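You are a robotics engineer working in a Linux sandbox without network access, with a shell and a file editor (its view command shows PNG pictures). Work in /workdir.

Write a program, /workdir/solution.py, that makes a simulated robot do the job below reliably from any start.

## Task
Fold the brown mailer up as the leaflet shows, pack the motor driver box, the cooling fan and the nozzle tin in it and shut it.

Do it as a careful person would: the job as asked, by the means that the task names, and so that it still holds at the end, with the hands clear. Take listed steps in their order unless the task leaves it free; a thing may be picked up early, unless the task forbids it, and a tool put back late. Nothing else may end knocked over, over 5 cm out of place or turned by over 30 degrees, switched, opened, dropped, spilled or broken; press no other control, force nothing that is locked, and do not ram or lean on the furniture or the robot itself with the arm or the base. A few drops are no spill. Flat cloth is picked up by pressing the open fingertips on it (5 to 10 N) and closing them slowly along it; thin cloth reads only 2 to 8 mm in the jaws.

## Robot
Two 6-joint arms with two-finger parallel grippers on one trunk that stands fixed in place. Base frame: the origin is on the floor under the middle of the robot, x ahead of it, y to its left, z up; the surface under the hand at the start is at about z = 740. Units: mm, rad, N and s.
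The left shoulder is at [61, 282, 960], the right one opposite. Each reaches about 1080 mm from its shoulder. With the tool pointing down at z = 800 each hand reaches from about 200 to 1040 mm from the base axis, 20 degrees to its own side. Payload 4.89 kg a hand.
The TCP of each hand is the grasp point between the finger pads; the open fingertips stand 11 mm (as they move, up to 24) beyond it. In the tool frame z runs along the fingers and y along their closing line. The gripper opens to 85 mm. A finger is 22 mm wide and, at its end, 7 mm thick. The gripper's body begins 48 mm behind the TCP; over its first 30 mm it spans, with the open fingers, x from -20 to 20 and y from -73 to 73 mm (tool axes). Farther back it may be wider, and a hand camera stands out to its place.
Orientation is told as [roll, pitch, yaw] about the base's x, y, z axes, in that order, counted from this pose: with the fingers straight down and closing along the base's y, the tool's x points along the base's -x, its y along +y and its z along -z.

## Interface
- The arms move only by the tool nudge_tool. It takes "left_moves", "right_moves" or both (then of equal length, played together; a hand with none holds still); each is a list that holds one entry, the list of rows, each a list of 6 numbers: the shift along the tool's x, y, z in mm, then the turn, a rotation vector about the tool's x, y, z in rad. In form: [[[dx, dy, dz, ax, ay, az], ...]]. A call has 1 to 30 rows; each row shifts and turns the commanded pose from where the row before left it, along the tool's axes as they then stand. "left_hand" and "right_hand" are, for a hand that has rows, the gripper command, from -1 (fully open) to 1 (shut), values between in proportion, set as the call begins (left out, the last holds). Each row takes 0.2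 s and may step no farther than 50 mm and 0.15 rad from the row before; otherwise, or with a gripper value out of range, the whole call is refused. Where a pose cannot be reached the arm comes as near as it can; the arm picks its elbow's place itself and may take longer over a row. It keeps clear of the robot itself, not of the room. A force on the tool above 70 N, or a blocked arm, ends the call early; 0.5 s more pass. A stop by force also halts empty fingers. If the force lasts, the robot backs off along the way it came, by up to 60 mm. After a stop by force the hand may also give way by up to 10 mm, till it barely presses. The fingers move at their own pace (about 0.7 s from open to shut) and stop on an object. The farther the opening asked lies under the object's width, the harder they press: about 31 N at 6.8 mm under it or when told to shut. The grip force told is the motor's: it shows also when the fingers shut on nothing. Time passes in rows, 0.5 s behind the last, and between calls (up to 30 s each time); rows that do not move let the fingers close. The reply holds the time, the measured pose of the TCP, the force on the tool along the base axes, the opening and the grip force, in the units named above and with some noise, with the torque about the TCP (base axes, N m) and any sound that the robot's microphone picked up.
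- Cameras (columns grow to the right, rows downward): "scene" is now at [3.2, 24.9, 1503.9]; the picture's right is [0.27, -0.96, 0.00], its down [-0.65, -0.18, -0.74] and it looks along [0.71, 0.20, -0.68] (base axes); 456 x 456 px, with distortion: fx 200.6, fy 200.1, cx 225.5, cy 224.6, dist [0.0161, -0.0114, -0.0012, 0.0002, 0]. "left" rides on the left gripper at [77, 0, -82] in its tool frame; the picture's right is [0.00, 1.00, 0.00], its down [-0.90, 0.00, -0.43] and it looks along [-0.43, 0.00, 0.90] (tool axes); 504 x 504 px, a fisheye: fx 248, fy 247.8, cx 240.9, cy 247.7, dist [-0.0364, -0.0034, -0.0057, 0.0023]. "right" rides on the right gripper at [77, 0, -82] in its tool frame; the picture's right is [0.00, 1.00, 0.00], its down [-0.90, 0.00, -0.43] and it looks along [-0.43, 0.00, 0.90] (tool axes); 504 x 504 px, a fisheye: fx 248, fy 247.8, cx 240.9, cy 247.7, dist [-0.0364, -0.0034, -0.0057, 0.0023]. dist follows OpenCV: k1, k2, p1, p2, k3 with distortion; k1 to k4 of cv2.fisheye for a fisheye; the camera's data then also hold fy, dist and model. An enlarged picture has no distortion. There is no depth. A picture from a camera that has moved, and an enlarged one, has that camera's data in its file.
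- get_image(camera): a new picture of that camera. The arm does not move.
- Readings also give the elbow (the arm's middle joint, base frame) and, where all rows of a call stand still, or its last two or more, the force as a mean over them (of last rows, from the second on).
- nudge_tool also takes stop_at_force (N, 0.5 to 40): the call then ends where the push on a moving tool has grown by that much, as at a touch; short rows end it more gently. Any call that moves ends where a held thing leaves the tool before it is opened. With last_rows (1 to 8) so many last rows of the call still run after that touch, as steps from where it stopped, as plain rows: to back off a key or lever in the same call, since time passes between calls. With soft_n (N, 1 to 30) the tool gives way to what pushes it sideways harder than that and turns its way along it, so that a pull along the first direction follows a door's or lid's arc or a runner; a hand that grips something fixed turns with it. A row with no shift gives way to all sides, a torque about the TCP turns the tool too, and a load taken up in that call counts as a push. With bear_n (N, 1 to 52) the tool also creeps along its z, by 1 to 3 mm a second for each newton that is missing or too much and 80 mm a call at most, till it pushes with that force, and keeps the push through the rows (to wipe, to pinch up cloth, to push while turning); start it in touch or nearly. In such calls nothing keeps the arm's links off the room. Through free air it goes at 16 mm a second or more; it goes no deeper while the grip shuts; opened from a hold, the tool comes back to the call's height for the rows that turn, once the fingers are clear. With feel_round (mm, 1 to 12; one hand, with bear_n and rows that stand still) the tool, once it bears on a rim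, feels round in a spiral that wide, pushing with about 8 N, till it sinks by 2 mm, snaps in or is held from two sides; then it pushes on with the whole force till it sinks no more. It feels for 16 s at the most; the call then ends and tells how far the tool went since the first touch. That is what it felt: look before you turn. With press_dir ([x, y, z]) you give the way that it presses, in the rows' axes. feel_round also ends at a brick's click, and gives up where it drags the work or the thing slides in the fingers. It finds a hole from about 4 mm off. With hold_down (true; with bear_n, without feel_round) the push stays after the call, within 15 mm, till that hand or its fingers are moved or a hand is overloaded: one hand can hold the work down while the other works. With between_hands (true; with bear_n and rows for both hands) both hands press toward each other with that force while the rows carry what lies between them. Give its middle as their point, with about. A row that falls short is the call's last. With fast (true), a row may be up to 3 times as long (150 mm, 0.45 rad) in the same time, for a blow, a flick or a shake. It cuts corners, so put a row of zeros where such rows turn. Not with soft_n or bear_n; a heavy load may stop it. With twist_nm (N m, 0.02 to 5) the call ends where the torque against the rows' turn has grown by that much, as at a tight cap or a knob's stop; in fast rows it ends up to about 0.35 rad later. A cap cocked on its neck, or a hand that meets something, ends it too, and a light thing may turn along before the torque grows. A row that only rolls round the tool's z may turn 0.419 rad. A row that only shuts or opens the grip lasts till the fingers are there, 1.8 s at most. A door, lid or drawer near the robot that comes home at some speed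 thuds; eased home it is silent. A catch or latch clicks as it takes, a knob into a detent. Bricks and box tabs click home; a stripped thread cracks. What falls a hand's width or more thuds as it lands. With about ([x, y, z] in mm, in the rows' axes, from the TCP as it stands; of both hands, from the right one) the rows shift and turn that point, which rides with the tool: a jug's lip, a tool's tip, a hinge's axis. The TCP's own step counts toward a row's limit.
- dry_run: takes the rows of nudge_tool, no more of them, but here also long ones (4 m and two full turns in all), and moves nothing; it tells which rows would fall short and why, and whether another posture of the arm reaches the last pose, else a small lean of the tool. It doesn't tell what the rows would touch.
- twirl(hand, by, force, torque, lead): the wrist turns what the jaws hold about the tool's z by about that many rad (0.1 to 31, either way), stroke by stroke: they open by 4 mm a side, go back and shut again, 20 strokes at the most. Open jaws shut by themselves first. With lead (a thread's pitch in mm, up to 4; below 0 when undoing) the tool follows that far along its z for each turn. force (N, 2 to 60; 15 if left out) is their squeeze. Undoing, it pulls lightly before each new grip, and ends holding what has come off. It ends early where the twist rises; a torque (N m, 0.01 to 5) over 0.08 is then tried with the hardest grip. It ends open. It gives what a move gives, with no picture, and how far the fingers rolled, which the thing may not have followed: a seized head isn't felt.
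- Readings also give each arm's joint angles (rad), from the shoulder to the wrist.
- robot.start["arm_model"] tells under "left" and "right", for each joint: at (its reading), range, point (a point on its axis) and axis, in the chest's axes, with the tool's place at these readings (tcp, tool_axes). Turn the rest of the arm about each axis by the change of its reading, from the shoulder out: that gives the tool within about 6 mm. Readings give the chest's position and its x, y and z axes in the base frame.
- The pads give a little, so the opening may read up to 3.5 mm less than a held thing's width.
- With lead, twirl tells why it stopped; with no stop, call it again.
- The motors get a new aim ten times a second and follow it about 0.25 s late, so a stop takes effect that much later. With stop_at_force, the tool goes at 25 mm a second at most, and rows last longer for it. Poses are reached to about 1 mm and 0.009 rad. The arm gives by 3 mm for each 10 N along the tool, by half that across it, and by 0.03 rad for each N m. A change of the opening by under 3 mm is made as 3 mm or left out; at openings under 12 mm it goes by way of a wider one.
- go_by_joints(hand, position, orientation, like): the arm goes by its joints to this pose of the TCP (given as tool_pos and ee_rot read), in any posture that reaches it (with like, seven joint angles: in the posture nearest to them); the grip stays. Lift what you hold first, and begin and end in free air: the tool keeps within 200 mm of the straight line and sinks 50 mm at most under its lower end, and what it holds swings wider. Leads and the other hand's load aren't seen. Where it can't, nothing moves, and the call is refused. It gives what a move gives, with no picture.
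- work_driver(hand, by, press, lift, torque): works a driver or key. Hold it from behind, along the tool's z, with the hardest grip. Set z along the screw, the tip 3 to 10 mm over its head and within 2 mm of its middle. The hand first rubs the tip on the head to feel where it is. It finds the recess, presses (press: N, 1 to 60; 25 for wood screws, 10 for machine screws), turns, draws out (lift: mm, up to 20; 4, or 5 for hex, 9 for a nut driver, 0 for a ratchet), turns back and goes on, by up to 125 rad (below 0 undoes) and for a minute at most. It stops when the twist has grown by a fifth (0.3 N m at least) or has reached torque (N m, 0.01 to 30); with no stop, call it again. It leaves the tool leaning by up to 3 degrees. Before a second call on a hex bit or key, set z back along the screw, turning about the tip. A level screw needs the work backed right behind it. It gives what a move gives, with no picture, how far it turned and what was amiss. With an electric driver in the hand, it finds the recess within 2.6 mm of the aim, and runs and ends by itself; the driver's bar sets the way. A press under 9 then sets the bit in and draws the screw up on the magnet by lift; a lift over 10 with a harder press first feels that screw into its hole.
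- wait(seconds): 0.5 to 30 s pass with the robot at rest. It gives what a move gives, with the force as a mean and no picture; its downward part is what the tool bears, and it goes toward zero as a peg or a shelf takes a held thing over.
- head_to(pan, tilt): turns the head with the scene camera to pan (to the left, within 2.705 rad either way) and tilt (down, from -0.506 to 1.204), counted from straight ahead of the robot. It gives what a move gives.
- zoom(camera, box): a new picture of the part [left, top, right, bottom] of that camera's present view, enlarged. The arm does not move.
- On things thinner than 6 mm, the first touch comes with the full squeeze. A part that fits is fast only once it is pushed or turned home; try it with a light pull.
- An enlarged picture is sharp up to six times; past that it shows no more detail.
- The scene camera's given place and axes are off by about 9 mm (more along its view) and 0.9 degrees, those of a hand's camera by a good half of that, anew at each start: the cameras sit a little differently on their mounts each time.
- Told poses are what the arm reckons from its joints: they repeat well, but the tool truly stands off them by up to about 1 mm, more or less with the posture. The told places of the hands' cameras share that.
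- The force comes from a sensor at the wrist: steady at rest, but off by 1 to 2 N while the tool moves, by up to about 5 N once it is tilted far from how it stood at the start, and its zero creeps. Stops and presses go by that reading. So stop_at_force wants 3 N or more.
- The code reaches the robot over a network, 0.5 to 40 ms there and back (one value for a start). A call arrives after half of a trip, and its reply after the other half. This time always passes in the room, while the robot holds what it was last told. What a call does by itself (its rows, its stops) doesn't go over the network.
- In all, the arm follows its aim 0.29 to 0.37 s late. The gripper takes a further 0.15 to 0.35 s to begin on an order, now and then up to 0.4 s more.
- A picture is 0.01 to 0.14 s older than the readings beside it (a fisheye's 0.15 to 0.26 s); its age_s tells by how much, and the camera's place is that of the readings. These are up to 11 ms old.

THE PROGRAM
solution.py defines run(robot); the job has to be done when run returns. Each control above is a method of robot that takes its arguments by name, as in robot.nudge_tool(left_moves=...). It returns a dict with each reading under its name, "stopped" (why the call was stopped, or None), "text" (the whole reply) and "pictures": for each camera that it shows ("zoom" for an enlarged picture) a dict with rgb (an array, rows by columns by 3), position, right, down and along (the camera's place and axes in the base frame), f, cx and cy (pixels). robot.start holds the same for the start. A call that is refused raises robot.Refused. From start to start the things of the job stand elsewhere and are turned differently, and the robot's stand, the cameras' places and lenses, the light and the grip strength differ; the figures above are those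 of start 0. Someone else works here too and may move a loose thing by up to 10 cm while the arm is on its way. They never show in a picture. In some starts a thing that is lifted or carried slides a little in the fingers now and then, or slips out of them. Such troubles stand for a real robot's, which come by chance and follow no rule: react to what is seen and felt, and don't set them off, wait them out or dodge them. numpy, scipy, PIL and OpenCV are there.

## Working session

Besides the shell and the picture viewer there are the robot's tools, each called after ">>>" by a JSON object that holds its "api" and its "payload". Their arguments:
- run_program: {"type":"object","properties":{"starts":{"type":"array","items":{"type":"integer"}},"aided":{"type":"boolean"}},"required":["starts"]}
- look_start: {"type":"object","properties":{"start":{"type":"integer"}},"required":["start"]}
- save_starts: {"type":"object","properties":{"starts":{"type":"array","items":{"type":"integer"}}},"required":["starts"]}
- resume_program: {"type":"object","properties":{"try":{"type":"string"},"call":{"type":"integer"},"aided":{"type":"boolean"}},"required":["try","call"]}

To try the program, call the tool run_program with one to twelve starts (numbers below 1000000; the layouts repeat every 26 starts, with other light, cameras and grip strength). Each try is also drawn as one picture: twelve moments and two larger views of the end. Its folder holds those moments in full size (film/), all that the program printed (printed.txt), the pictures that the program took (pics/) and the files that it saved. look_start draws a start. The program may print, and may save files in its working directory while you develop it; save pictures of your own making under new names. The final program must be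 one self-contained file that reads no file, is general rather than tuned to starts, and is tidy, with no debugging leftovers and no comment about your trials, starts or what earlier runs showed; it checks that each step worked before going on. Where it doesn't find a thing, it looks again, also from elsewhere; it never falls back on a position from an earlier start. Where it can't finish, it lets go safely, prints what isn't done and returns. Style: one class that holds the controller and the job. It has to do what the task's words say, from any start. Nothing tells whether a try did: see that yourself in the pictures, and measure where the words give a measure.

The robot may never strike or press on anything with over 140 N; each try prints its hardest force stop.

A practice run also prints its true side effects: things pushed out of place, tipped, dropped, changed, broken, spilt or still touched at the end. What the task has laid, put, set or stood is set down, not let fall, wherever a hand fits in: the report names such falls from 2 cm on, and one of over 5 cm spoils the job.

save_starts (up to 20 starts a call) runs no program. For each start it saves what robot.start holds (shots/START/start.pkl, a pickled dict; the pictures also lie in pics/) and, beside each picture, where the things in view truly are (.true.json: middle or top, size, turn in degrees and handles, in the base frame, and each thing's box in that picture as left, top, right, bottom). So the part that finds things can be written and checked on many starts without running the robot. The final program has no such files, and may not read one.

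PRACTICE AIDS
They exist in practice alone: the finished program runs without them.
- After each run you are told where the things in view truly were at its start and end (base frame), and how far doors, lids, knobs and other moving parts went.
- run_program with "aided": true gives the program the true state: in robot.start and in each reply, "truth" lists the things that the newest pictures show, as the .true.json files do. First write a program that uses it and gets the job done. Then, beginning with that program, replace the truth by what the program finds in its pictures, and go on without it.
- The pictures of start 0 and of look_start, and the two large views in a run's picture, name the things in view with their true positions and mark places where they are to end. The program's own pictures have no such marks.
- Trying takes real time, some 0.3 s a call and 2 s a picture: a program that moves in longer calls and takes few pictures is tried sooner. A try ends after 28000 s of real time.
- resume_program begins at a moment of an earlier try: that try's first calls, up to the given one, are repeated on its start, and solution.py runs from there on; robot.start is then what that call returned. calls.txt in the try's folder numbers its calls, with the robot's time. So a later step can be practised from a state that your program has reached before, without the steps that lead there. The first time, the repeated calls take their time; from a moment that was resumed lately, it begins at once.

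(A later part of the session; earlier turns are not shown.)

>>> {"api": "resume_program", "payload": {"try": "043_start26", "call": 195, "aided": true}}

```text
start 26: the program ran to its end; ended at 374 s after 41 calls; force stops 1, the hardest at 70 N; side effects: mailer right inner is still touched; mailer is still touched; mailer right roll is still touched; picture: runs/044_start26/film.png
truly, at the start (base frame, mm): brown mailer middle [716.0, 123.0, 741.0], turned -93.0 degrees; motor driver box middle [703.0, 449.0, 748.0], turned 118.0 degrees; brown mailer inside top [720.0, 123.0, 743.0], turned -93.0 degrees; cooling fan middle [962.0, -162.0, 748.0], turned 163.0 degrees; nozzle tin middle [701.0, -158.0, 748.0], turned -175.0 degrees; brown mailer left front ear middle [632.0, 238.0, 741.0], turned to -0.0 degrees (shut 90.0, open 0.0); brown mailer right inner wall middle [705.0, -75.0, 741.0], turned to 0.0 degrees (shut 90.0, open 0.0); brown mailer left wall top middle [724.0, 284.0, 741.0], turned to 0.0 degrees (shut 90.0, open 0.0); brown mailer right front ear middle [620.0, 18.0, 741.0], turned to -0.0 degrees (shut 90.0, open 0.0); brown mailer left inner wall middle [726.0, 321.0, 741.0], turned to 0.0 degrees (shut 90.0, open 0.0); brown mailer left outer wall middle [722.0, 246.0, 741.0], turned to -0.0 degrees (shut 90.0, open 0.0); brown mailer right wall top middle [707.0, -38.0, 741.0], turned to 0.0 degrees (shut 90.0, open 0.0); brown mailer front wall middle [625.0, 128.0, 741.0], turned to 0.0 degrees (shut 90.0, open 0.0); brown mailer right outer wall middle [709.0, 0.0, 741.0], turned to -0.0 degrees (shut 90.0, open 0.0); brown mailer left back ear middle [811.0, 228.0, 741.0], turned to 0.0 degrees (shut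 90.0, open 0.0); brown mailer right back ear middle [799.0, 8.0, 741.0], turned to 0.0 degrees (shut 90.0, open 0.0)
truly, at the end (base frame, mm): brown mailer middle [698.0, 77.0, 741.0], turned -97.0 degrees; motor driver box middle [662.0, 434.0, 748.0], turned 170.0 degrees; brown mailer inside top [702.0, 76.0, 743.0], turned -97.0 degrees; cooling fan middle [846.0, -275.0, 748.0], turned 170.0 degrees; nozzle tin middle [711.0, -252.0, 748.0], turned 145.0 degrees; brown mailer right wall top middle [687.0, -8.0, 812.0], turned to 69.2 degrees (shut 90.0, open 0.0); brown mailer right inner wall middle [687.0, -4.0, 779.0], turned to 109.5 degrees (shut 90.0, open 0.0); brown mailer right front ear middle [656.0, -4.0, 774.0], turned to 89.5 degrees (shut 90.0, open 0.0); brown mailer right outer wall middle [686.0, -11.0, 776.0], turned to 89.9 degrees (shut 90.0, open 0.0); brown mailer front wall middle [642.0, 84.0, 776.0], turned to 90.5 degrees (shut 90.0, open 0.0); brown mailer right lid wing middle [774.0, -35.0, 860.0], turned to 21.3 degrees (shut 90.0, open 0.0); brown mailer back wall middle [758.0, 69.0, 776.0], turned to 82.3 degrees (shut 90.0, open 0.0); brown mailer lid middle [795.0, 64.0, 855.0], turned to -27.9 degrees (shut 90.0, open 0.0); brown mailer left front ear middle [639.0, 189.0, 775.0], turned to -40.5 degrees (shut 90.0, open 0.0); brown mailer tuck flap middle [844.0, 58.0, 924.0], turned to -0.0 degrees (shut 90.0, open 0.0); brown mailer left outer wall middle [713.0, 199.0, 742.0], turned to 0.1 degrees (shut 90.0, open 0.0)
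truly, parts that move: brown mailer left front ear turns from 90 (shut) to 0 (open) degrees: -0 at the start, -78.9 to 0.2 on the way, -40.5 at the end; brown mailer right inner wall turns from 90 (shut) to 0 (open) degrees: 0 at the start, 0 to 138 on the way, 109.5 at the end; brown mailer left wall top turns from 90 (shut) to 0 (open) degrees: 0 at the start, 0 to 1.1 on the way, 0.8 at the end; brown mailer right front ear turns from 90 (shut) to 0 (open) degrees: -0 at the start, -78.9 to 168.6 on the way, 89.5 at the end; brown mailer left inner wall turns from 90 (shut) to 0 (open) degrees: 0 at the start, 0 to 0 on the way, -0 at the end; brown mailer left outer wall turns from 90 (shut) to 0 (open) degrees: -0 at the start, -0 to 0.8 on the way, 0.1 at the end; brown mailer right wall top turns from 90 (shut) to 0 (open) degrees: 0 at the start, -1 to 69.2 on the way, 69.2 at the end; brown mailer front wall turns from 90 (shut) to 0 (open) degrees: 0 at the start, 0 to 162 on the way, 90.5 at the end
front pushed #3 t309 tip[ 59.6 -65.2  57.2] F[ 0.9 -7.3  0. ] w0/22 off[ 1.6 -1.2 -0.4] back=76 front=92 lbe=-22 lfe=-41 lid=-25 rbe=88 rfe=90
front free #4 t310 off[ 1.6 -1.2 -0.3] front=90
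loc #14 n359 err[ 1.5 -1.  -0.3] ri=21(-1)
rolled #18 t339 tip[90.8 27.  46.9] F[ 0.7 -0.5  0.4] w57/1 off[ 1.5 -1.  -0.3] rbe=90 ri=112 ro=90 rt=9 rw=21
ear pinched #22 t346 tip[108.3  72.4  33.5] F[-0.7  0.2 -0.7] w3/22 off[ 0.3 -0.7 -0. ] ri=114 ro=88
squared #23 t348 tip[109.   64.5  37.6] F[ 0.3  1.2 -0.3] w3/22 off[-0.5 -0.6 -0.1] back=90
pinched #26 t353 tip[82.6 27.3 47. ] F[-7.1  1.3  1.4] w18/24 off[ 3.1 -0.4  0.4] ri=138 ro=90 rt=19
loc #33 n260 err[ 1.7 -0.9 -0.3] 
foot #35 t366 tip[-68.9 -13.   14.2] F[5.4 2.5 6.5] w30/0 off[ 3.5 -0.9  0. ] lid=-28 ri=121 rt=59
block #36 t369 tip[-68.1 -13.3   7.9] F[ 4.8 -5.9 25.2] w30/0 off[ 3.5 -0.9  0. ] 
over #38 t372 tip[83.3 18.1 76.5] F[0.  0.8 0.8] w0/22 off[ 3.5 -0.9  0. ] rt=57
SETBACK stopped in row 7 (right hand): the force on the tool passed its limit at 70 N (the readings are from after the stop); the commanded pose is now the measured one
end #39 t374 off[ 5.   0.3 -0.5] back=82 ri=109 rt=69
```

```bash
cd /workdir && cat dev/mk.sh && wc -l dev/*.py && cat dev/core.py
```

```text
#!/bin/bash
cd /workdir; cat dev/core.py dev/dbg.py dev/vis.py dev/vis2.py dev/see.py dev/items.py dev/fold.py dev/lid.py dev/$1.py > solution.py; python3 -c "import ast;ast.parse(open('solution.py').read())"; date
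   28 dev/arm.py
   24 dev/cam.py
  237 dev/core.py
   63 dev/dbg.py
   16 dev/e1.py
    9 dev/e10.py
   14 dev/e11.py
   13 dev/e12.py
   30 dev/e13.py
   11 dev/e14.py
   13 dev/e15.py
   12 dev/e16.py
   16 dev/e2.py
   12 dev/e3.py
   33 dev/e4.py
   16 dev/e5.py
   18 dev/e6.py
   13 dev/e7.py
   29 dev/e8.py
   10 dev/e9.py
  204 dev/fold.py
   81 dev/geo.py
   10 dev/ikcheck.py
  186 dev/items.py
   70 dev/lib.py
   90 dev/lid.py
   13 dev/mont.py
   23 dev/off.py
  144 dev/see.py
    5 dev/st.py
  124 dev/vis.py
  116 dev/vis2.py
 1683 total
import math
import re

import cv2
import numpy as np
from scipy.optimize import least_squares
from scipy.spatial.transform import Rotation

TABLE = 740.0
HALF = 1.4
GIVE = 0.3
DOWN = np.diag([-1.0, 1.0, -1.0])
UPRIGHT = np.array([[0.0, -1, 0], [-1, 0, 0], [0, 0, -1]])
HAND = {1: "right", -1: "left"}
SHOULDER = {1: np.array([60.0, -420]), -1: np.array([60.0, 420])}
DRIVER, FAN, TIN = "motor driver box", "cooling fan", "nozzle tin"
ITEMS = {DRIVER: (82, 50, 17), FAN: (50, 50, 16), TIN: (45, 45, 16)}


def vec(*values):
    return np.array(values, float)


def sin(degrees):
    return math.sin(math.radians(degrees))


def cos(degrees):
    return math.cos(math.radians(degrees))


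def turn(axis, degrees):
    axis = np.asarray(axis, float)
    return Rotation.from_rotvec(axis / np.linalg.norm(axis) * math.radians(degrees)).as_matrix()


def spin(degrees):
    return turn((0, 0, 1), degrees)


def attitude(roll=0.0, lean=0.0, toward=0.0):
    """Tool axes in the mailer's frame: rolled about the vertical, then the wrist leant toward an azimuth."""
    return turn((-sin(toward), cos(toward), 0), lean) @ spin(roll) @ UPRIGHT


def tip_reach(opening):
    """How far the fingertips stand beyond the TCP."""
    return math.sqrt(57.0 ** 2 - (opening / 2 - 6.3) ** 2) - 32.95


def standoff(att, normal):
    """How far the middle of the shut fingertips is from a plane that they touch."""
    x, y, z = att.T @ -normal
    pad = 6 * abs(x) + 5 * math.hypot(x, z) - 5 * z + 6.5 * abs(y)
    return max(pad, 7.5 * abs(x) + 13 * abs(y) - 7 * z)


def mirrored(points):
    return [(-u, v) for u, v in reversed(points)]


def symmetric(half):
    return list(half) + mirrored(half)


def make_panels():
    """name: (parent, point on the crease, crease axis, outline), all on the flat blank."""
    notch = [(11 * sin(a), -125.5 + 11 * cos(a)) for a in (15, 45, 70, 90)]
    corner = [(54 + 18 * cos(a), 279 + 18 * sin(a)) for a in (0, 22, 45, 68, 90)]
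    panels = {
        "base": (None, (0, 0), (1, 0, 0), symmetric([(88.3, -56.5), (88.3, 56.5)])),
        "front": ("base", (0, -56.5), (-1, 0, 0), symmetric(notch + [(85, -125.5), (85, -56.5)])),
        "back": ("base", (0, 56.5), (1, 0, 0), symmetric([(85, 56.5), (85, 125.7)])),
        "lid": ("back", (0, 125.7), (1, 0, 0), symmetric([(77.2, 125.7), (77.2, 235.1)])),
        "tuck": ("lid", (0, 235.1), (1, 0, 0), symmetric([(72, 235.1)] + corner)),
    }
    ear = [(85, 59.3), (134, 59.3), (137.3, 62.5), (137.3, 108), (113, 122), (85, 123.5)]
    wing = [(77.2, 128.5), (87, 130), (100, 136), (115, 148), (127, 161), (137, 175), (137, 208), (77.2, 228)]
    right = {
        "front_ear": ("front", 85, [(u, -v) for u, v in reversed(ear)]),
        "back_ear": ("back", 85, ear),
        "wing": ("lid", 77.2, wing),
        "outer": ("base", 88.3, [(88.3, -58), (157.4, -58), (157.4, 58), (88.3, 58)]),
        "top": ("outer", 157.4, [(157.4, -54), (164.1, -54), (164.1, 54), (157.4, 54)]),
        "inner": ("top", 164.1, [(164.1, -54), (230.5, -50.5), (230.5, 50.5), (164.1, 54)]),
    }
    for side, hand in HAND.items():
        for name, (parent, u, outline) in right.items():
            parent = f"{hand}_{parent}" if parent in right else parent
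            outline = outline if side > 0 else mirrored(outline)
            panels[f"{hand}_{name}"] = (parent, (side * u, 0), (0, -side, 0), outline)
    return panels


PANELS = make_panels()


def fold(angles):
    """Rotation and shift of each panel from the flat blank, for these crease angles."""
    placed = {}
    for name, (parent, point, axis, _) in PANELS.items():
        if parent is None:
            placed[name] = (np.eye(3), np.zeros(3))
            continue
        rot, shift = placed[parent]
        pivot, bend = vec(*point, HALF), turn(axis, angles.get(name, 0.0))
        placed[name] = (rot @ bend, shift + rot @ (pivot - bend @ pivot))
    return placed


def on_panel(name, angles, u, v, z=HALF):
    """Where a point of the flat blank lies at these crease angles, and how its panel is turned."""
    rot, shift = fold(angles)[name]
    return rot @ vec(u, v, z) + shift, rot


def against(name, angles, u, v, att, gap=0.0):
    """Place and attitude of shut fingertips that touch the outside of a panel."""
    point, rot = on_panel(name, angles, u, v, 0)
    return point - rot[:, 2] * (standoff(att, -rot[:, 2]) + gap), att


class Setback(Exception):
    """A step did not work."""


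class Motion:
    def __init__(self, robot):
        self.robot = robot
        self.reading = robot.start
        self.aim = {hand: self.pose(hand) for hand in HAND.values()}
        self.opening = {hand: max(0.0, min(85.0, robot.start[f"{hand}_gripper_width"])) for hand in HAND.values()}
        self.origin, self.yaw, self.angles = vec(0, 0, TABLE), 0.0, {}
        self.clicks = 0
        self.mounts = {camera: np.zeros(6) for camera in ("scene", "left", "right")}
        self.wide = self.table = self.spots = self.bare = None
        self.places = {}

    def pose(self, hand):
        rot = Rotation.from_euler("xyz", self.reading[f"{hand}_ee_rot"]).as_matrix() @ DOWN
        return np.array(self.reading[f"{hand}_tool_pos"], float), rot

    def rows(self, hand, path, step, pivot):
        """Rows that lead the commanded pose along the path, with the pivot on straight lines, and the pose after each."""
        pos, rot = self.aim[hand]
        rows, poses = [], []
        for goal, goal_rot, *pace in path:
            twist = Rotation.from_matrix(rot.T @ goal_rot).as_rotvec()
            begin, end = pos + rot @ pivot, goal + goal_rot @ pivot
            stride = pace[0] if pace and pace[0] else step
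            way = np.linalg.norm(end - begin)
            swing = np.linalg.norm(np.cross(twist, pivot))
            count = max(1, math.ceil(max(way / stride, (way + swing) / 49.5, np.linalg.norm(twist) / 0.148)))
            part = Rotation.from_rotvec(twist / count).as_matrix()
            for k in range(1, count + 1):
                ahead = begin + (end - begin) * k / count - rot @ part @ pivot
                rows.append([float(x) for x in (*(rot.T @ (ahead - pos)), *(twist / count))])
                pos, rot = ahead, rot @ part
                poses.append((pos, rot))
        return rows, poses

    def move(self, paths, step=45.0, openings=None, pivot=(0, 0, 0), carrying=False, **options):
        """Leads one hand or both along paths of base-frame poses."""
        plans = {hand: self.rows(hand, path, step, vec(*pivot)) for hand, path in paths.items()}
        total = max(len(rows) for rows, _ in plans.values())
        for rows, poses in plans.values():
            poses += [poses[-1]] * (total - len(rows))
            rows += [[0.0] * 6] * (total - len(rows))
        for first in range(0, total, 30):
            call = dict(options)
            for hand, (rows, _) in plans.items():
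                call[f"{hand}_moves"] = [rows[first:first + 30]]
                if first == 0 and (openings or {}).get(hand) is not None:
                    self.opening[hand] = openings[hand]
                    call[f"{hand}_hand"] = 1 - 2 * openings[hand] / 85
            self.reading = self.robot.nudge_tool(**call)
            stopped = self.reading["stopped"] or ("out of reach" if "out of reach" in self.reading["text"] else None)
            self.clicks += self.reading["text"].count("click")
            for hand, (_, poses) in plans.items():
                self.aim[hand] = self.pose(hand) if stopped else poses[min(first + 30, total) - 1]
            if stopped and "stop_at_force" in options and "left the tool" not in stopped and "reach" not in stopped:
                return True
            if stopped and (carrying or "left the tool" not in stopped):
                raise Setback(stopped)
            if stopped:
                row = re.search(r"row (\d+)", stopped)
                done = min(first + (int(row.group(1)) if row else 1), total) - 1
                return self.move({hand: poses[done:] for hand, (_, poses) in plans.items()}, 49, None, pivot, **options)

    @staticmethod
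    def fingertip(side, opening, finger):
        """Tool-frame place of the fingertips' middle (finger 0) or of one pad's tip (finger 1 or -1)."""
        return vec(0, -side * finger * opening / 2, tip_reach(opening))

    def path(self, side, points, opening=None, finger=0):
        """Base-frame poses for fingertip places and attitudes in the mailer's frame, mirrored for the left hand."""
        tip = self.fingertip(side, self.opening[HAND[side]] if opening is None else opening, finger)
        frame = spin(self.yaw) @ np.diag([float(side), 1, 1])
        poses = []
        for point, att, *pace in points:
            rot = frame @ att @ np.diag([1.0, side, 1])
            poses.append((self.origin + frame @ vec(*point) - rot @ tip, rot, *pace))
        return poses

    def go(self, side, points, opening=None, step=45.0, finger=0, **options):
        hand = HAND[side]
        pivot = self.fingertip(side, self.opening[hand] if opening is None else opening, finger)
        return self.move({hand: self.path(side, points, opening, finger)}, step, {hand: opening}, pivot, **options)

    def tip(self, side, finger=0, aimed=False):
        """Measured or commanded place of the fingertips in the mailer's frame, mirrored for the left."""
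        hand = HAND[side]
        pos, rot = self.aim[hand] if aimed else self.pose(hand)
        tip = pos + rot @ self.fingertip(side, self.opening[hand], finger)
        return vec(side, 1, 1) * (spin(self.yaw).T @ (tip - self.origin))

    def settle(self, side):
        """In free air the measured place tells where the commanded one is."""
        hand = HAND[side]
        self.aim[hand] = (self.pose(hand)[0], self.aim[hand][1])

    def force(self, side):
        return vec(side, 1, 1) * (spin(self.yaw).T @ np.array(self.reading[f"{HAND[side]}_wrist_force"]))

    def bear(self, side, way, newtons, points=(), rows=0, finger=0, **options):
        """Pushes with a force in a direction of the mailer's frame, first at rest and then along the points."""
        hand = HAND[side]
        way = spin(self.yaw) @ (vec(side, 1, 1) * way)
        path = [self.aim[hand]] * rows + self.path(side, points, None, finger)
        press = [float(x) for x in self.aim[hand][1].T @ way]
        self.move({hand: path}, bear_n=newtons, press_dir=press, **options)
        pos, rot = self.aim[hand]
        self.aim[hand] = (pos + way * (way @ (self.pose(hand)[0] - pos) + GIVE * newtons), rot)

    def still(self, side, rows=1, opening=None):
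        hand = HAND[side]
        self.move({hand: [self.aim[hand]] * rows}, openings={hand: opening})
```

```bash
cd /workdir && cat dev/fold.py dev/lid.py
```

```text
class Folding(Handling):
    def hold(self, side, point, att, opening, newtons=40):
        """Presses the blank on the table, without a sideways push that would make it creep."""
        u, v, z = point
        self.go(side, [((u, v, max(90, z + 30)), att), ((u, v, z + 14), att, 30), ((u, v, z + 6), att, 8)], opening)
        unloaded = self.force(side)
        self.go(side, [((u, v, z), att, 6)])
        self.bear(side, vec(0, 0, -1), newtons, rows=5, hold_down=True)
        ease = 0.25 * (self.force(side) - unloaded) * (1, 1, 0)
        self.log('pressing', side)
        self.bear(side, vec(0, 0, -1), newtons, [(self.tip(side, aimed=True) + ease, att)] * 3, hold_down=True)
        self.log('held', side)

    def let_go(self, side, height=110):
        hand = HAND[side]
        pos, rot = self.aim[hand]
        self.move({hand: [(vec(pos[0], pos[1], pos[2] + height), rot)]})
        self.settle(side)

    def peel(self, side, edge, azimuth, length, angle, opening, finger=1, newtons=8):
        """Bends a flat flap up by pushing one fingertip against its edge, so that it stays a little raised."""
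        edge, out, up = vec(*edge, 0), vec(cos(azimuth), sin(azimuth), 0), vec(0, 0, 1)
        att = attitude(azimuth if finger > 0 else azimuth + 180, 6, azimuth)
        self.go(side, [(edge + 7 * out + 50 * up, att), (edge + 7 * out + 8 * up, att, 25)], opening, finger=finger)
        self.settle(side)
        self.go(side, [(edge + 7 * out - 1.3 * up, att, 5), (edge - 1.5 * out - 1.3 * up, att, 4.5)], finger=finger)
        self.bear(side, -out, newtons, rows=5)
        self.log('edge', side, finger)
        start = self.tip(side, finger, aimed=True)
        steps = [2, 5, 9, 14] + list(np.linspace(20, angle, int((angle - 20) / 6) + 1))
        arc = [(start + length * ((cos(a) - 1) * out + sin(a) * up), att) for a in steps]
        self.bear(side, -out * cos(angle / 2) - up * sin(angle / 2), newtons, arc, finger=finger)
        self.log('peeled', side, finger)
        self.go(side, [(self.tip(side, finger, aimed=True) + 15 * out + 8 * up, att), (edge + 14 * out + 55 * up, att)], finger=finger)
        self.settle(side)
        self.log('rest', side, finger)

    def raise_back(self, side):
        self.hold(-side, (0, -35, 2), attitude(0, 15, -90), 85, 42)
        self.go(side, [((180, 150, 150), attitude())], 40)
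        self.peel(side, (137, 191), 0, 60, 52, 40, newtons=7)
        self.locate(**{f"{HAND[side]}_wing": 21})

        def carry(back, lid, u=109):
            point, rot = on_panel("right_wing", {"back": back, "lid": lid, "right_wing": 28}, u, 189)
            return point, rot @ attitude(20, 90, 20)
        wedge = carry(0, 0)[1]
        self.go(side, [((150, 200, 30), wedge), ((145, 198, 12), wedge), ((112, 190, 13), wedge, 15)], finger=1)
        self.log('under wing', side, 1)
        self.go(side, [carry(6, 0)], step=10)
        self.still(side, 1, 0)
        self.log('pinched', side)
        self.go(side, [carry(back, -0.33 * (back - 6)) for back in range(12, 103, 6)])
        self.log('carried', side)
        self.go(side, [carry(back, lid) for back, lid in ((90, -27), (75, -20), (60, -15), (50, -12))])
        self.still(side, 1, 40)
        point, att = carry(50, -12)
        self.go(side, [(point - 50 * att[:, 2], att)])
        self.log('let go', side)

        def stick(lean, toward):
            return attitude(toward - 90, lean, toward)
        self.go(side, [((165, 160, 90), stick(64, 20)), ((160, 160, 35), stick(66, 20))], 0)
        self.settle(side)
        self.go(side, [((64, 150, 35), stick(66, 20))], step=25)
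        self.log('under lid', side)
        self.go(side, [((64, 140, 70), stick(68, 24)), ((64, 112, 98), stick(66, 33)), ((64, 85, 105), stick(64, 35))], step=12)
        self.log('lid up', side)

        def behind(back, lean, toward, u=64, gap=0.0):
            return against("back", {"back": back}, u, 114.5, stick(lean, toward), gap)
        sweep = [behind(80, 62, 38), behind(95, 58, 42, 60), behind(110, 52, 48, 52), behind(125, 46, 55, 44), behind(138, 40, 62, 38)]
        self.go(side, sweep, step=12)
        self.log('138', side)
        self.bear(side, vec(0, 0, -1), 42, rows=20)
        self.log('pressed', side)
        self.go(side, sweep[:0:-1] + [behind(85, 60, 40, 64, 10), ((90, 125, 55), stick(62, 35)), ((170, 125, 55), stick(62, 25))], step=20)
        self.settle(side)
        self.log('released', side)
        self.angles.update(left_back_ear=-20, right_back_ear=-20, lid=-27)
        self.locate(back=76, lid=-27)

    def raise_front(self, side):
        self.let_go(-side)
        self.hold(-side, (45, 29, 2), attitude(0, 25, -15), 0, 42)
        self.go(side, [((190, 0, 130), attitude(20, 30, 0)), ((60, -135, 130), attitude(90, 6, -90))], 40)
        self.peel(side, (30, -125.5), -90, 69, 55, 40, finger=-1)
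        self.locate(front=24)
        wedge = attitude(90, 60, -90)

        def under(front, lean):
            return on_panel("front", {"front": front}, 30, -116.5, 0)[0], attitude(90, lean, -90)
        self.go(side, [((30, -139, 25), wedge), ((30, -132, 12), wedge), ((30, -110, 13), wedge)], finger=-1, step=15)
        self.go(side, [under(a, 60) for a in range(30, 111, 10)] + [((30, -110, 62), wedge)], finger=-1)
        self.log('110', side, -1)

        def push(front, lean, gap=0.0):
            return against("front", {"front": front}, 30, -116.5, attitude(90, lean, -90), gap)
        self.go(side, [push(55, 60, 15)], 0)
        sweep = [push(a, 60 - (a - 60) * 0.5) for a in range(60, 141, 10)]
        self.go(side, sweep)
        self.log('140', side)
        self.bear(side, vec(0, 0, -1), 36, rows=20)
        self.log('pressed', side)
        self.go(side, sweep[:2:-1] + [push(80, 50, 15), ((45, -115, 55), attitude(80, 50, -80))])
        self.settle(side)
        self.log('released', side, -1)
        self.angles.update(left_front_ear=-41, right_front_ear=-41)
        self.locate(front=88)

    def fold_ear(self, side, name):
        end = 1 if name == "back" else -1

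        def push(ear, gap=0.0):
            toward = end * np.interp(ear, (5, 20, 110, 170), (15, 0, 0, -27))
            att = attitude(toward, np.interp(ear, (90, 150), (50, 35)), toward)
            return against(f"right_{name}_ear", {name: 84, f"right_{name}_ear": ear}, 123, end * 71, att, gap)
        att = push(-15)[1]
        self.go(side, [((170, end * 118, 50), att), ((152, end * 116, 20), att), ((114, end * 112, 16), att)], 0)
        self.go(side, [push(ear) for ear in (*range(-15, 162, 16), 170, 170)], step=14)
        self.log(name + ' ear', side)
        self.go(side, [push(150, 2), push(125, 3), push(100, 5), push(75, 8), ((165, end * 20, 45), attitude(0, 50, 0))])
        self.log('  rest')
        self.locate(**{f"{HAND[side]}_{name}_ear": 88})

    def straighten_front(self, side):
        def push(front, gap=0.0):
            return against("front", {"front": front}, 60, -112, attitude(45, 45, -45), gap)
        self.go(side, [((150, -85, 70), attitude(20, 45, -20)), push(78, 15)])
        self.go(side, [push(78), push(86), push(94), push(94)], step=8)
        self.log('front pushed', side)
        self.go(side, [push(80, 12), ((160, -80, 70), attitude(20, 45, -20))])
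        self.log('front free')

    def roll_side(self, side):
        self.go(side, [((240, 0, 70), attitude(0, 6, 0))], 40)
        self.peel(side, (230.5, 0), 0, 69.5, 70, 40)
        self.locate(**{f"{HAND[side]}_inner": 33})
        wedge = attitude(0, 60, 0)
        curl = [(207, 35, 60), (196, 60, 60), (178, 80, 60), (155, 98, 60), (130, 110, 60), (105, 114, 55), (80, 112, 50), (60, 104, 45),
                (45, 90, 40), (36, 72, 35), (36, 55, 30)]
        curl = [((u, 0, z), attitude(0, lean, 0)) for u, z, lean in curl]
        self.go(side, [((244, 0, 25), wedge), ((238, 0, 11), wedge), ((207, 0, 12), wedge)] + curl, finger=1, step=15)
        self.log('curled', side, 1)
        self.go(side, curl[-2:4:-1] + [((160, 0, 115), wedge), ((185, 0, 45), wedge)], finger=1, step=30)
        self.log('  rest')
        roll = [(165, 0, 35, 60), (128, 5, 40, 60), (112, 10, 52, 60), (100, 15, 57, 60), (91, 20, 58, 55), (90.5, 27, 56, 30), (90.5, 27, 50, 10),
                (90.5, 27, 46, 0)]
        self.go(side, [((u, v, z), attitude(0, lean, 0)) for u, v, z, lean in roll], 56, finger=1, step=15)
        self.log('rolled', side, 1)

    def ear_grip(self, back, away=0.0):
        point, rot = on_panel("right_back_ear", {"back": back, "right_back_ear": -22}, 110 + 0.74 * away, 92 + 0.67 * away)
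        return point, rot @ attitude(42, 90, 42)

    def lock_side(self, side, first):
        other, slant, down = -side, attitude(0, 46, 0), vec(0, 0, -1)
        self.let_go(other, 60)
        if first:
            self.go(other, [((130, -10, 120), attitude(0, 35, -5)), ((190, 60, 110), attitude(60, 45, 10)), self.ear_grip(78, 60)], 40)
            self.go(other, [(*self.ear_grip(78), 20)])
            self.still(other, 1, 0)
            self.log('ear pinched', other)
            self.go(other, [self.ear_grip(back) for back in (81, 84, 87, 90, 92)])
            self.log('squared', other)
        self.go(side, [((76, 27, 46), attitude())], step=7)
        self.go(side, [((78, 27, 46), attitude())], 26, step=3)
        self.go(side, [((84, 27, 46), attitude(), 3)] + [((84, 27, 46), attitude())] * 2, 0)
        self.log('pinched', side)
        self.angles.update({f"{HAND[side]}_outer": 90, f"{HAND[side]}_top": 53, f"{HAND[side]}_inner": 125})
        if first:
            self.still(other, 1, 30)
            self.go(other, [self.ear_grip(90, 65), ((190, 40, 120), attitude(60, 45, 10)), ((130, -15, 130), attitude(0, 35, -5))])
        self.go(other, [((10, -15, 100), attitude(0, 25, 0)), ((-10, -15, 80), slant)])
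        self.locate()
        self.go(other, [((-45, -15, 40), slant), ((-66, -15, 16), slant, 20), ((-73, -15, 13), slant, 4)])
        self.settle(other)
        self.bear(other, vec(-1, 0, 0), 7, rows=7)
        self.log('foot', other)
        self.bear(other, down, 25, rows=8, hold_down=True)
        self.log('block', other)
        self.go(side, [((84, 27, 46), attitude())] * 2 + [((84, 27, 92), attitude(), 25)], 22)
        self.go(side, [((82.5, 18, 88), attitude())] * 2 + [((82.5, 18, 76), attitude(), 6)], 0)
        self.log('over', side)
        self.bear(side, down, 50, rows=10, hold_down=True)
        self.log('50', side)
        foot = self.tip(other)
        self.go(other, [(foot + (0, 0, 1), slant, 5), (foot + (6, 0, 6), slant, 5)])
        self.log('free', other)
        self.go(other, [((-55, 0, 20), slant), ((-10, 0, 90), slant), ((90, 0, 130), attitude(0, 25, 0))])
        self.log('locked', side)
        self.angles.update({f"{HAND[side]}_top": 88, f"{HAND[side]}_inner": 92, "front": 88, "back": 88})

    def build(self):
        self.raise_back(1)
        self.raise_front(1)
        for side in (1, -1):
            self.locate()
            self.fold_ear(side, "front")
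            self.fold_ear(side, "back")
            self.roll_side(side)
            self.lock_side(side, side > 0)


AZ = 26
class Shutting(Folding):
    back, lid = 89.3, -31.0

    def brace(self, side):
        self.hold(side, (84, -10, 76), attitude(0, 70, 0), 0, 32)

    def on_lid(self, name, angles, u, v, z, att):
        point, rot = on_panel(name, {"back": self.back, "lid": self.lid, **angles}, u, v, z)
        return point, rot @ att

    def crease_tuck(self, side):
        def grip(lid, tuck, away=0.0):
            return self.on_lid("tuck", {"lid": lid, "tuck": tuck}, 42 + 0.77 * away, 262 + 0.64 * away, HALF, attitude(40, 90, 40))
        self.go(side, [grip(self.lid, 0, 75), grip(self.lid, 0, 60)], 50)
        self.go(side, [grip(self.lid, 0)], step=20)
        self.still(side, 1, 0)
        self.log('tuck pinched', side)
        self.go(side, [grip(self.lid, a) for a in range(8, 113, 8)])
        self.log('tuck bent', side)
        self.go(side, [grip(self.lid + (38 - self.lid) * t, 112 - 66 * t) for t in np.linspace(0.1, 1, 10)])
        self.log('lid bent', side)
        self.go(side, [grip(38 - 38 * t, 46 + 10 * t) for t in np.linspace(0.2, 1, 5)])
        self.still(side, 1, 30)
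        self.go(side, [grip(0, 56, 70)], step=25)
        self.log('tuck rest')

    def fold_wing(self, side):
        def grip(wing, away=0.0):
            return self.on_lid("right_wing", {"right_wing": wing}, 110 + 0.57 * away, 188 + 0.82 * away, HALF, attitude(55, 90, 55))

        def at(u, z, pace=None):
            return (*self.on_lid("lid", {}, u, 184 + 0.25 * (u - 42), z, attitude(AZ, 90, AZ)), pace)
        wing = self.angles.get(f"{HAND[side]}_wing", 0)
        self.go(side, [grip(wing, 75), grip(wing, 60)], 56)
        self.go(side, [grip(wing)], step=20)
        self.still(side, 1, 0)
        self.log('wing pinched', side)
        self.go(side, [grip(a) for a in np.linspace(wing, 112, 14)[1:]])
        self.log('wing bent', side)
        self.go(side, [grip(a) for a in range(104, 55, -8)])
        self.still(side, 1, 36)
        self.go(side, [grip(56, 65)], step=25)
        self.log('wing free')
        self.go(side, [at(155, 45), at(135, 27), at(105, 27, 15), at(80, 27, 8)], finger=-1)
        self.log('wing 90', side)
        self.go(side, [at(44, 27)], finger=-1, step=12)
        self.log('wing 140', side)
        self.go(side, [at(44, HALF, 3)] + [at(44, HALF)] * 6, 0)
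        self.log('wing flat', side)
        self.go(side, [at(44, 9, 3), at(44, 9), at(100, 9, 14), at(170, 9)], 36)
        self.log('wing rest')

    def shut_lid(self, side):
        def on_top(lid, back, lean):
            return self.on_lid("lid", {"lid": lid}, 0, 235.1 - back, 0, np.eye(3))[0], attitude(90, lean, -90)

        def astride(lid, tuck, reach):
            front = self.on_lid("tuck", {"lid": lid, "tuck": tuck}, 0, 235.1 + reach, 0, np.eye(3))[0]
            corner, rot = self.on_lid("lid", {"lid": lid}, 0, 235.1, 0, np.eye(3))
            _, along, below = (front - corner) @ rot
            back = math.sqrt(56 ** 2 - below ** 2) - along
            _, ahead, up = front - on_top(lid, back, 0)[0]
            return on_top(lid, back, math.degrees(math.atan2(-up, -ahead)))
        point, att = on_top(self.lid - 12, 15, 0)
        self.go(side, [(point + (0, 0, 85), att), (point, att, 20)], 85, finger=1)
        self.go(side, [on_top(lid, 15, -0.47 * max(lid, 0)) for lid in np.linspace(self.lid - 12, 38, 14)], finger=1)
        self.log('lid 38', side)
        self.go(side, [(*on_top(38, 15, -18), 5)] * 2, 56, finger=1)
        self.log('closed', side)
        self.go(side, [on_top(47, 15, -9)] + [astride(47, tuck, 47) for tuck in range(55, 91, 5)], finger=1, step=6)
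        self.log('tuck 90', side)
        self.go(side, [astride(47, tuck, 47) for tuck in (95, 100, 105, 109, 113)], finger=1, step=6)
        self.log('tuck 113', side)
        self.snap(half=150)
        self.go(side, [astride(lid, 113, 47 - (lid - 47) * 0.3) for lid in (50, 53, 56, 59, 62)], finger=1)
        self.log('lid 62', side)
        self.snap(half=150)
        self.go(side, [on_top(lid, 48, lean) for lid, lean in ((65, 19), (68, 15), (72, 10), (77, 5), (82, 0), (86, -3), (90, -4))], finger=1, step=4)
        self.log('lid 90', side)
        self.snap(half=150)
        self.let_go(side, 40)
        self.log('released')
        self.go(side, [((0, -40, 105), attitude(90)), ((0, -40, 80), attitude(90), 15)], 0)
        self.bear(side, vec(0, 0, -1), 8, rows=10)
        self.log('pressed', side)
        self.let_go(side, 70)
        self.log('released')
```

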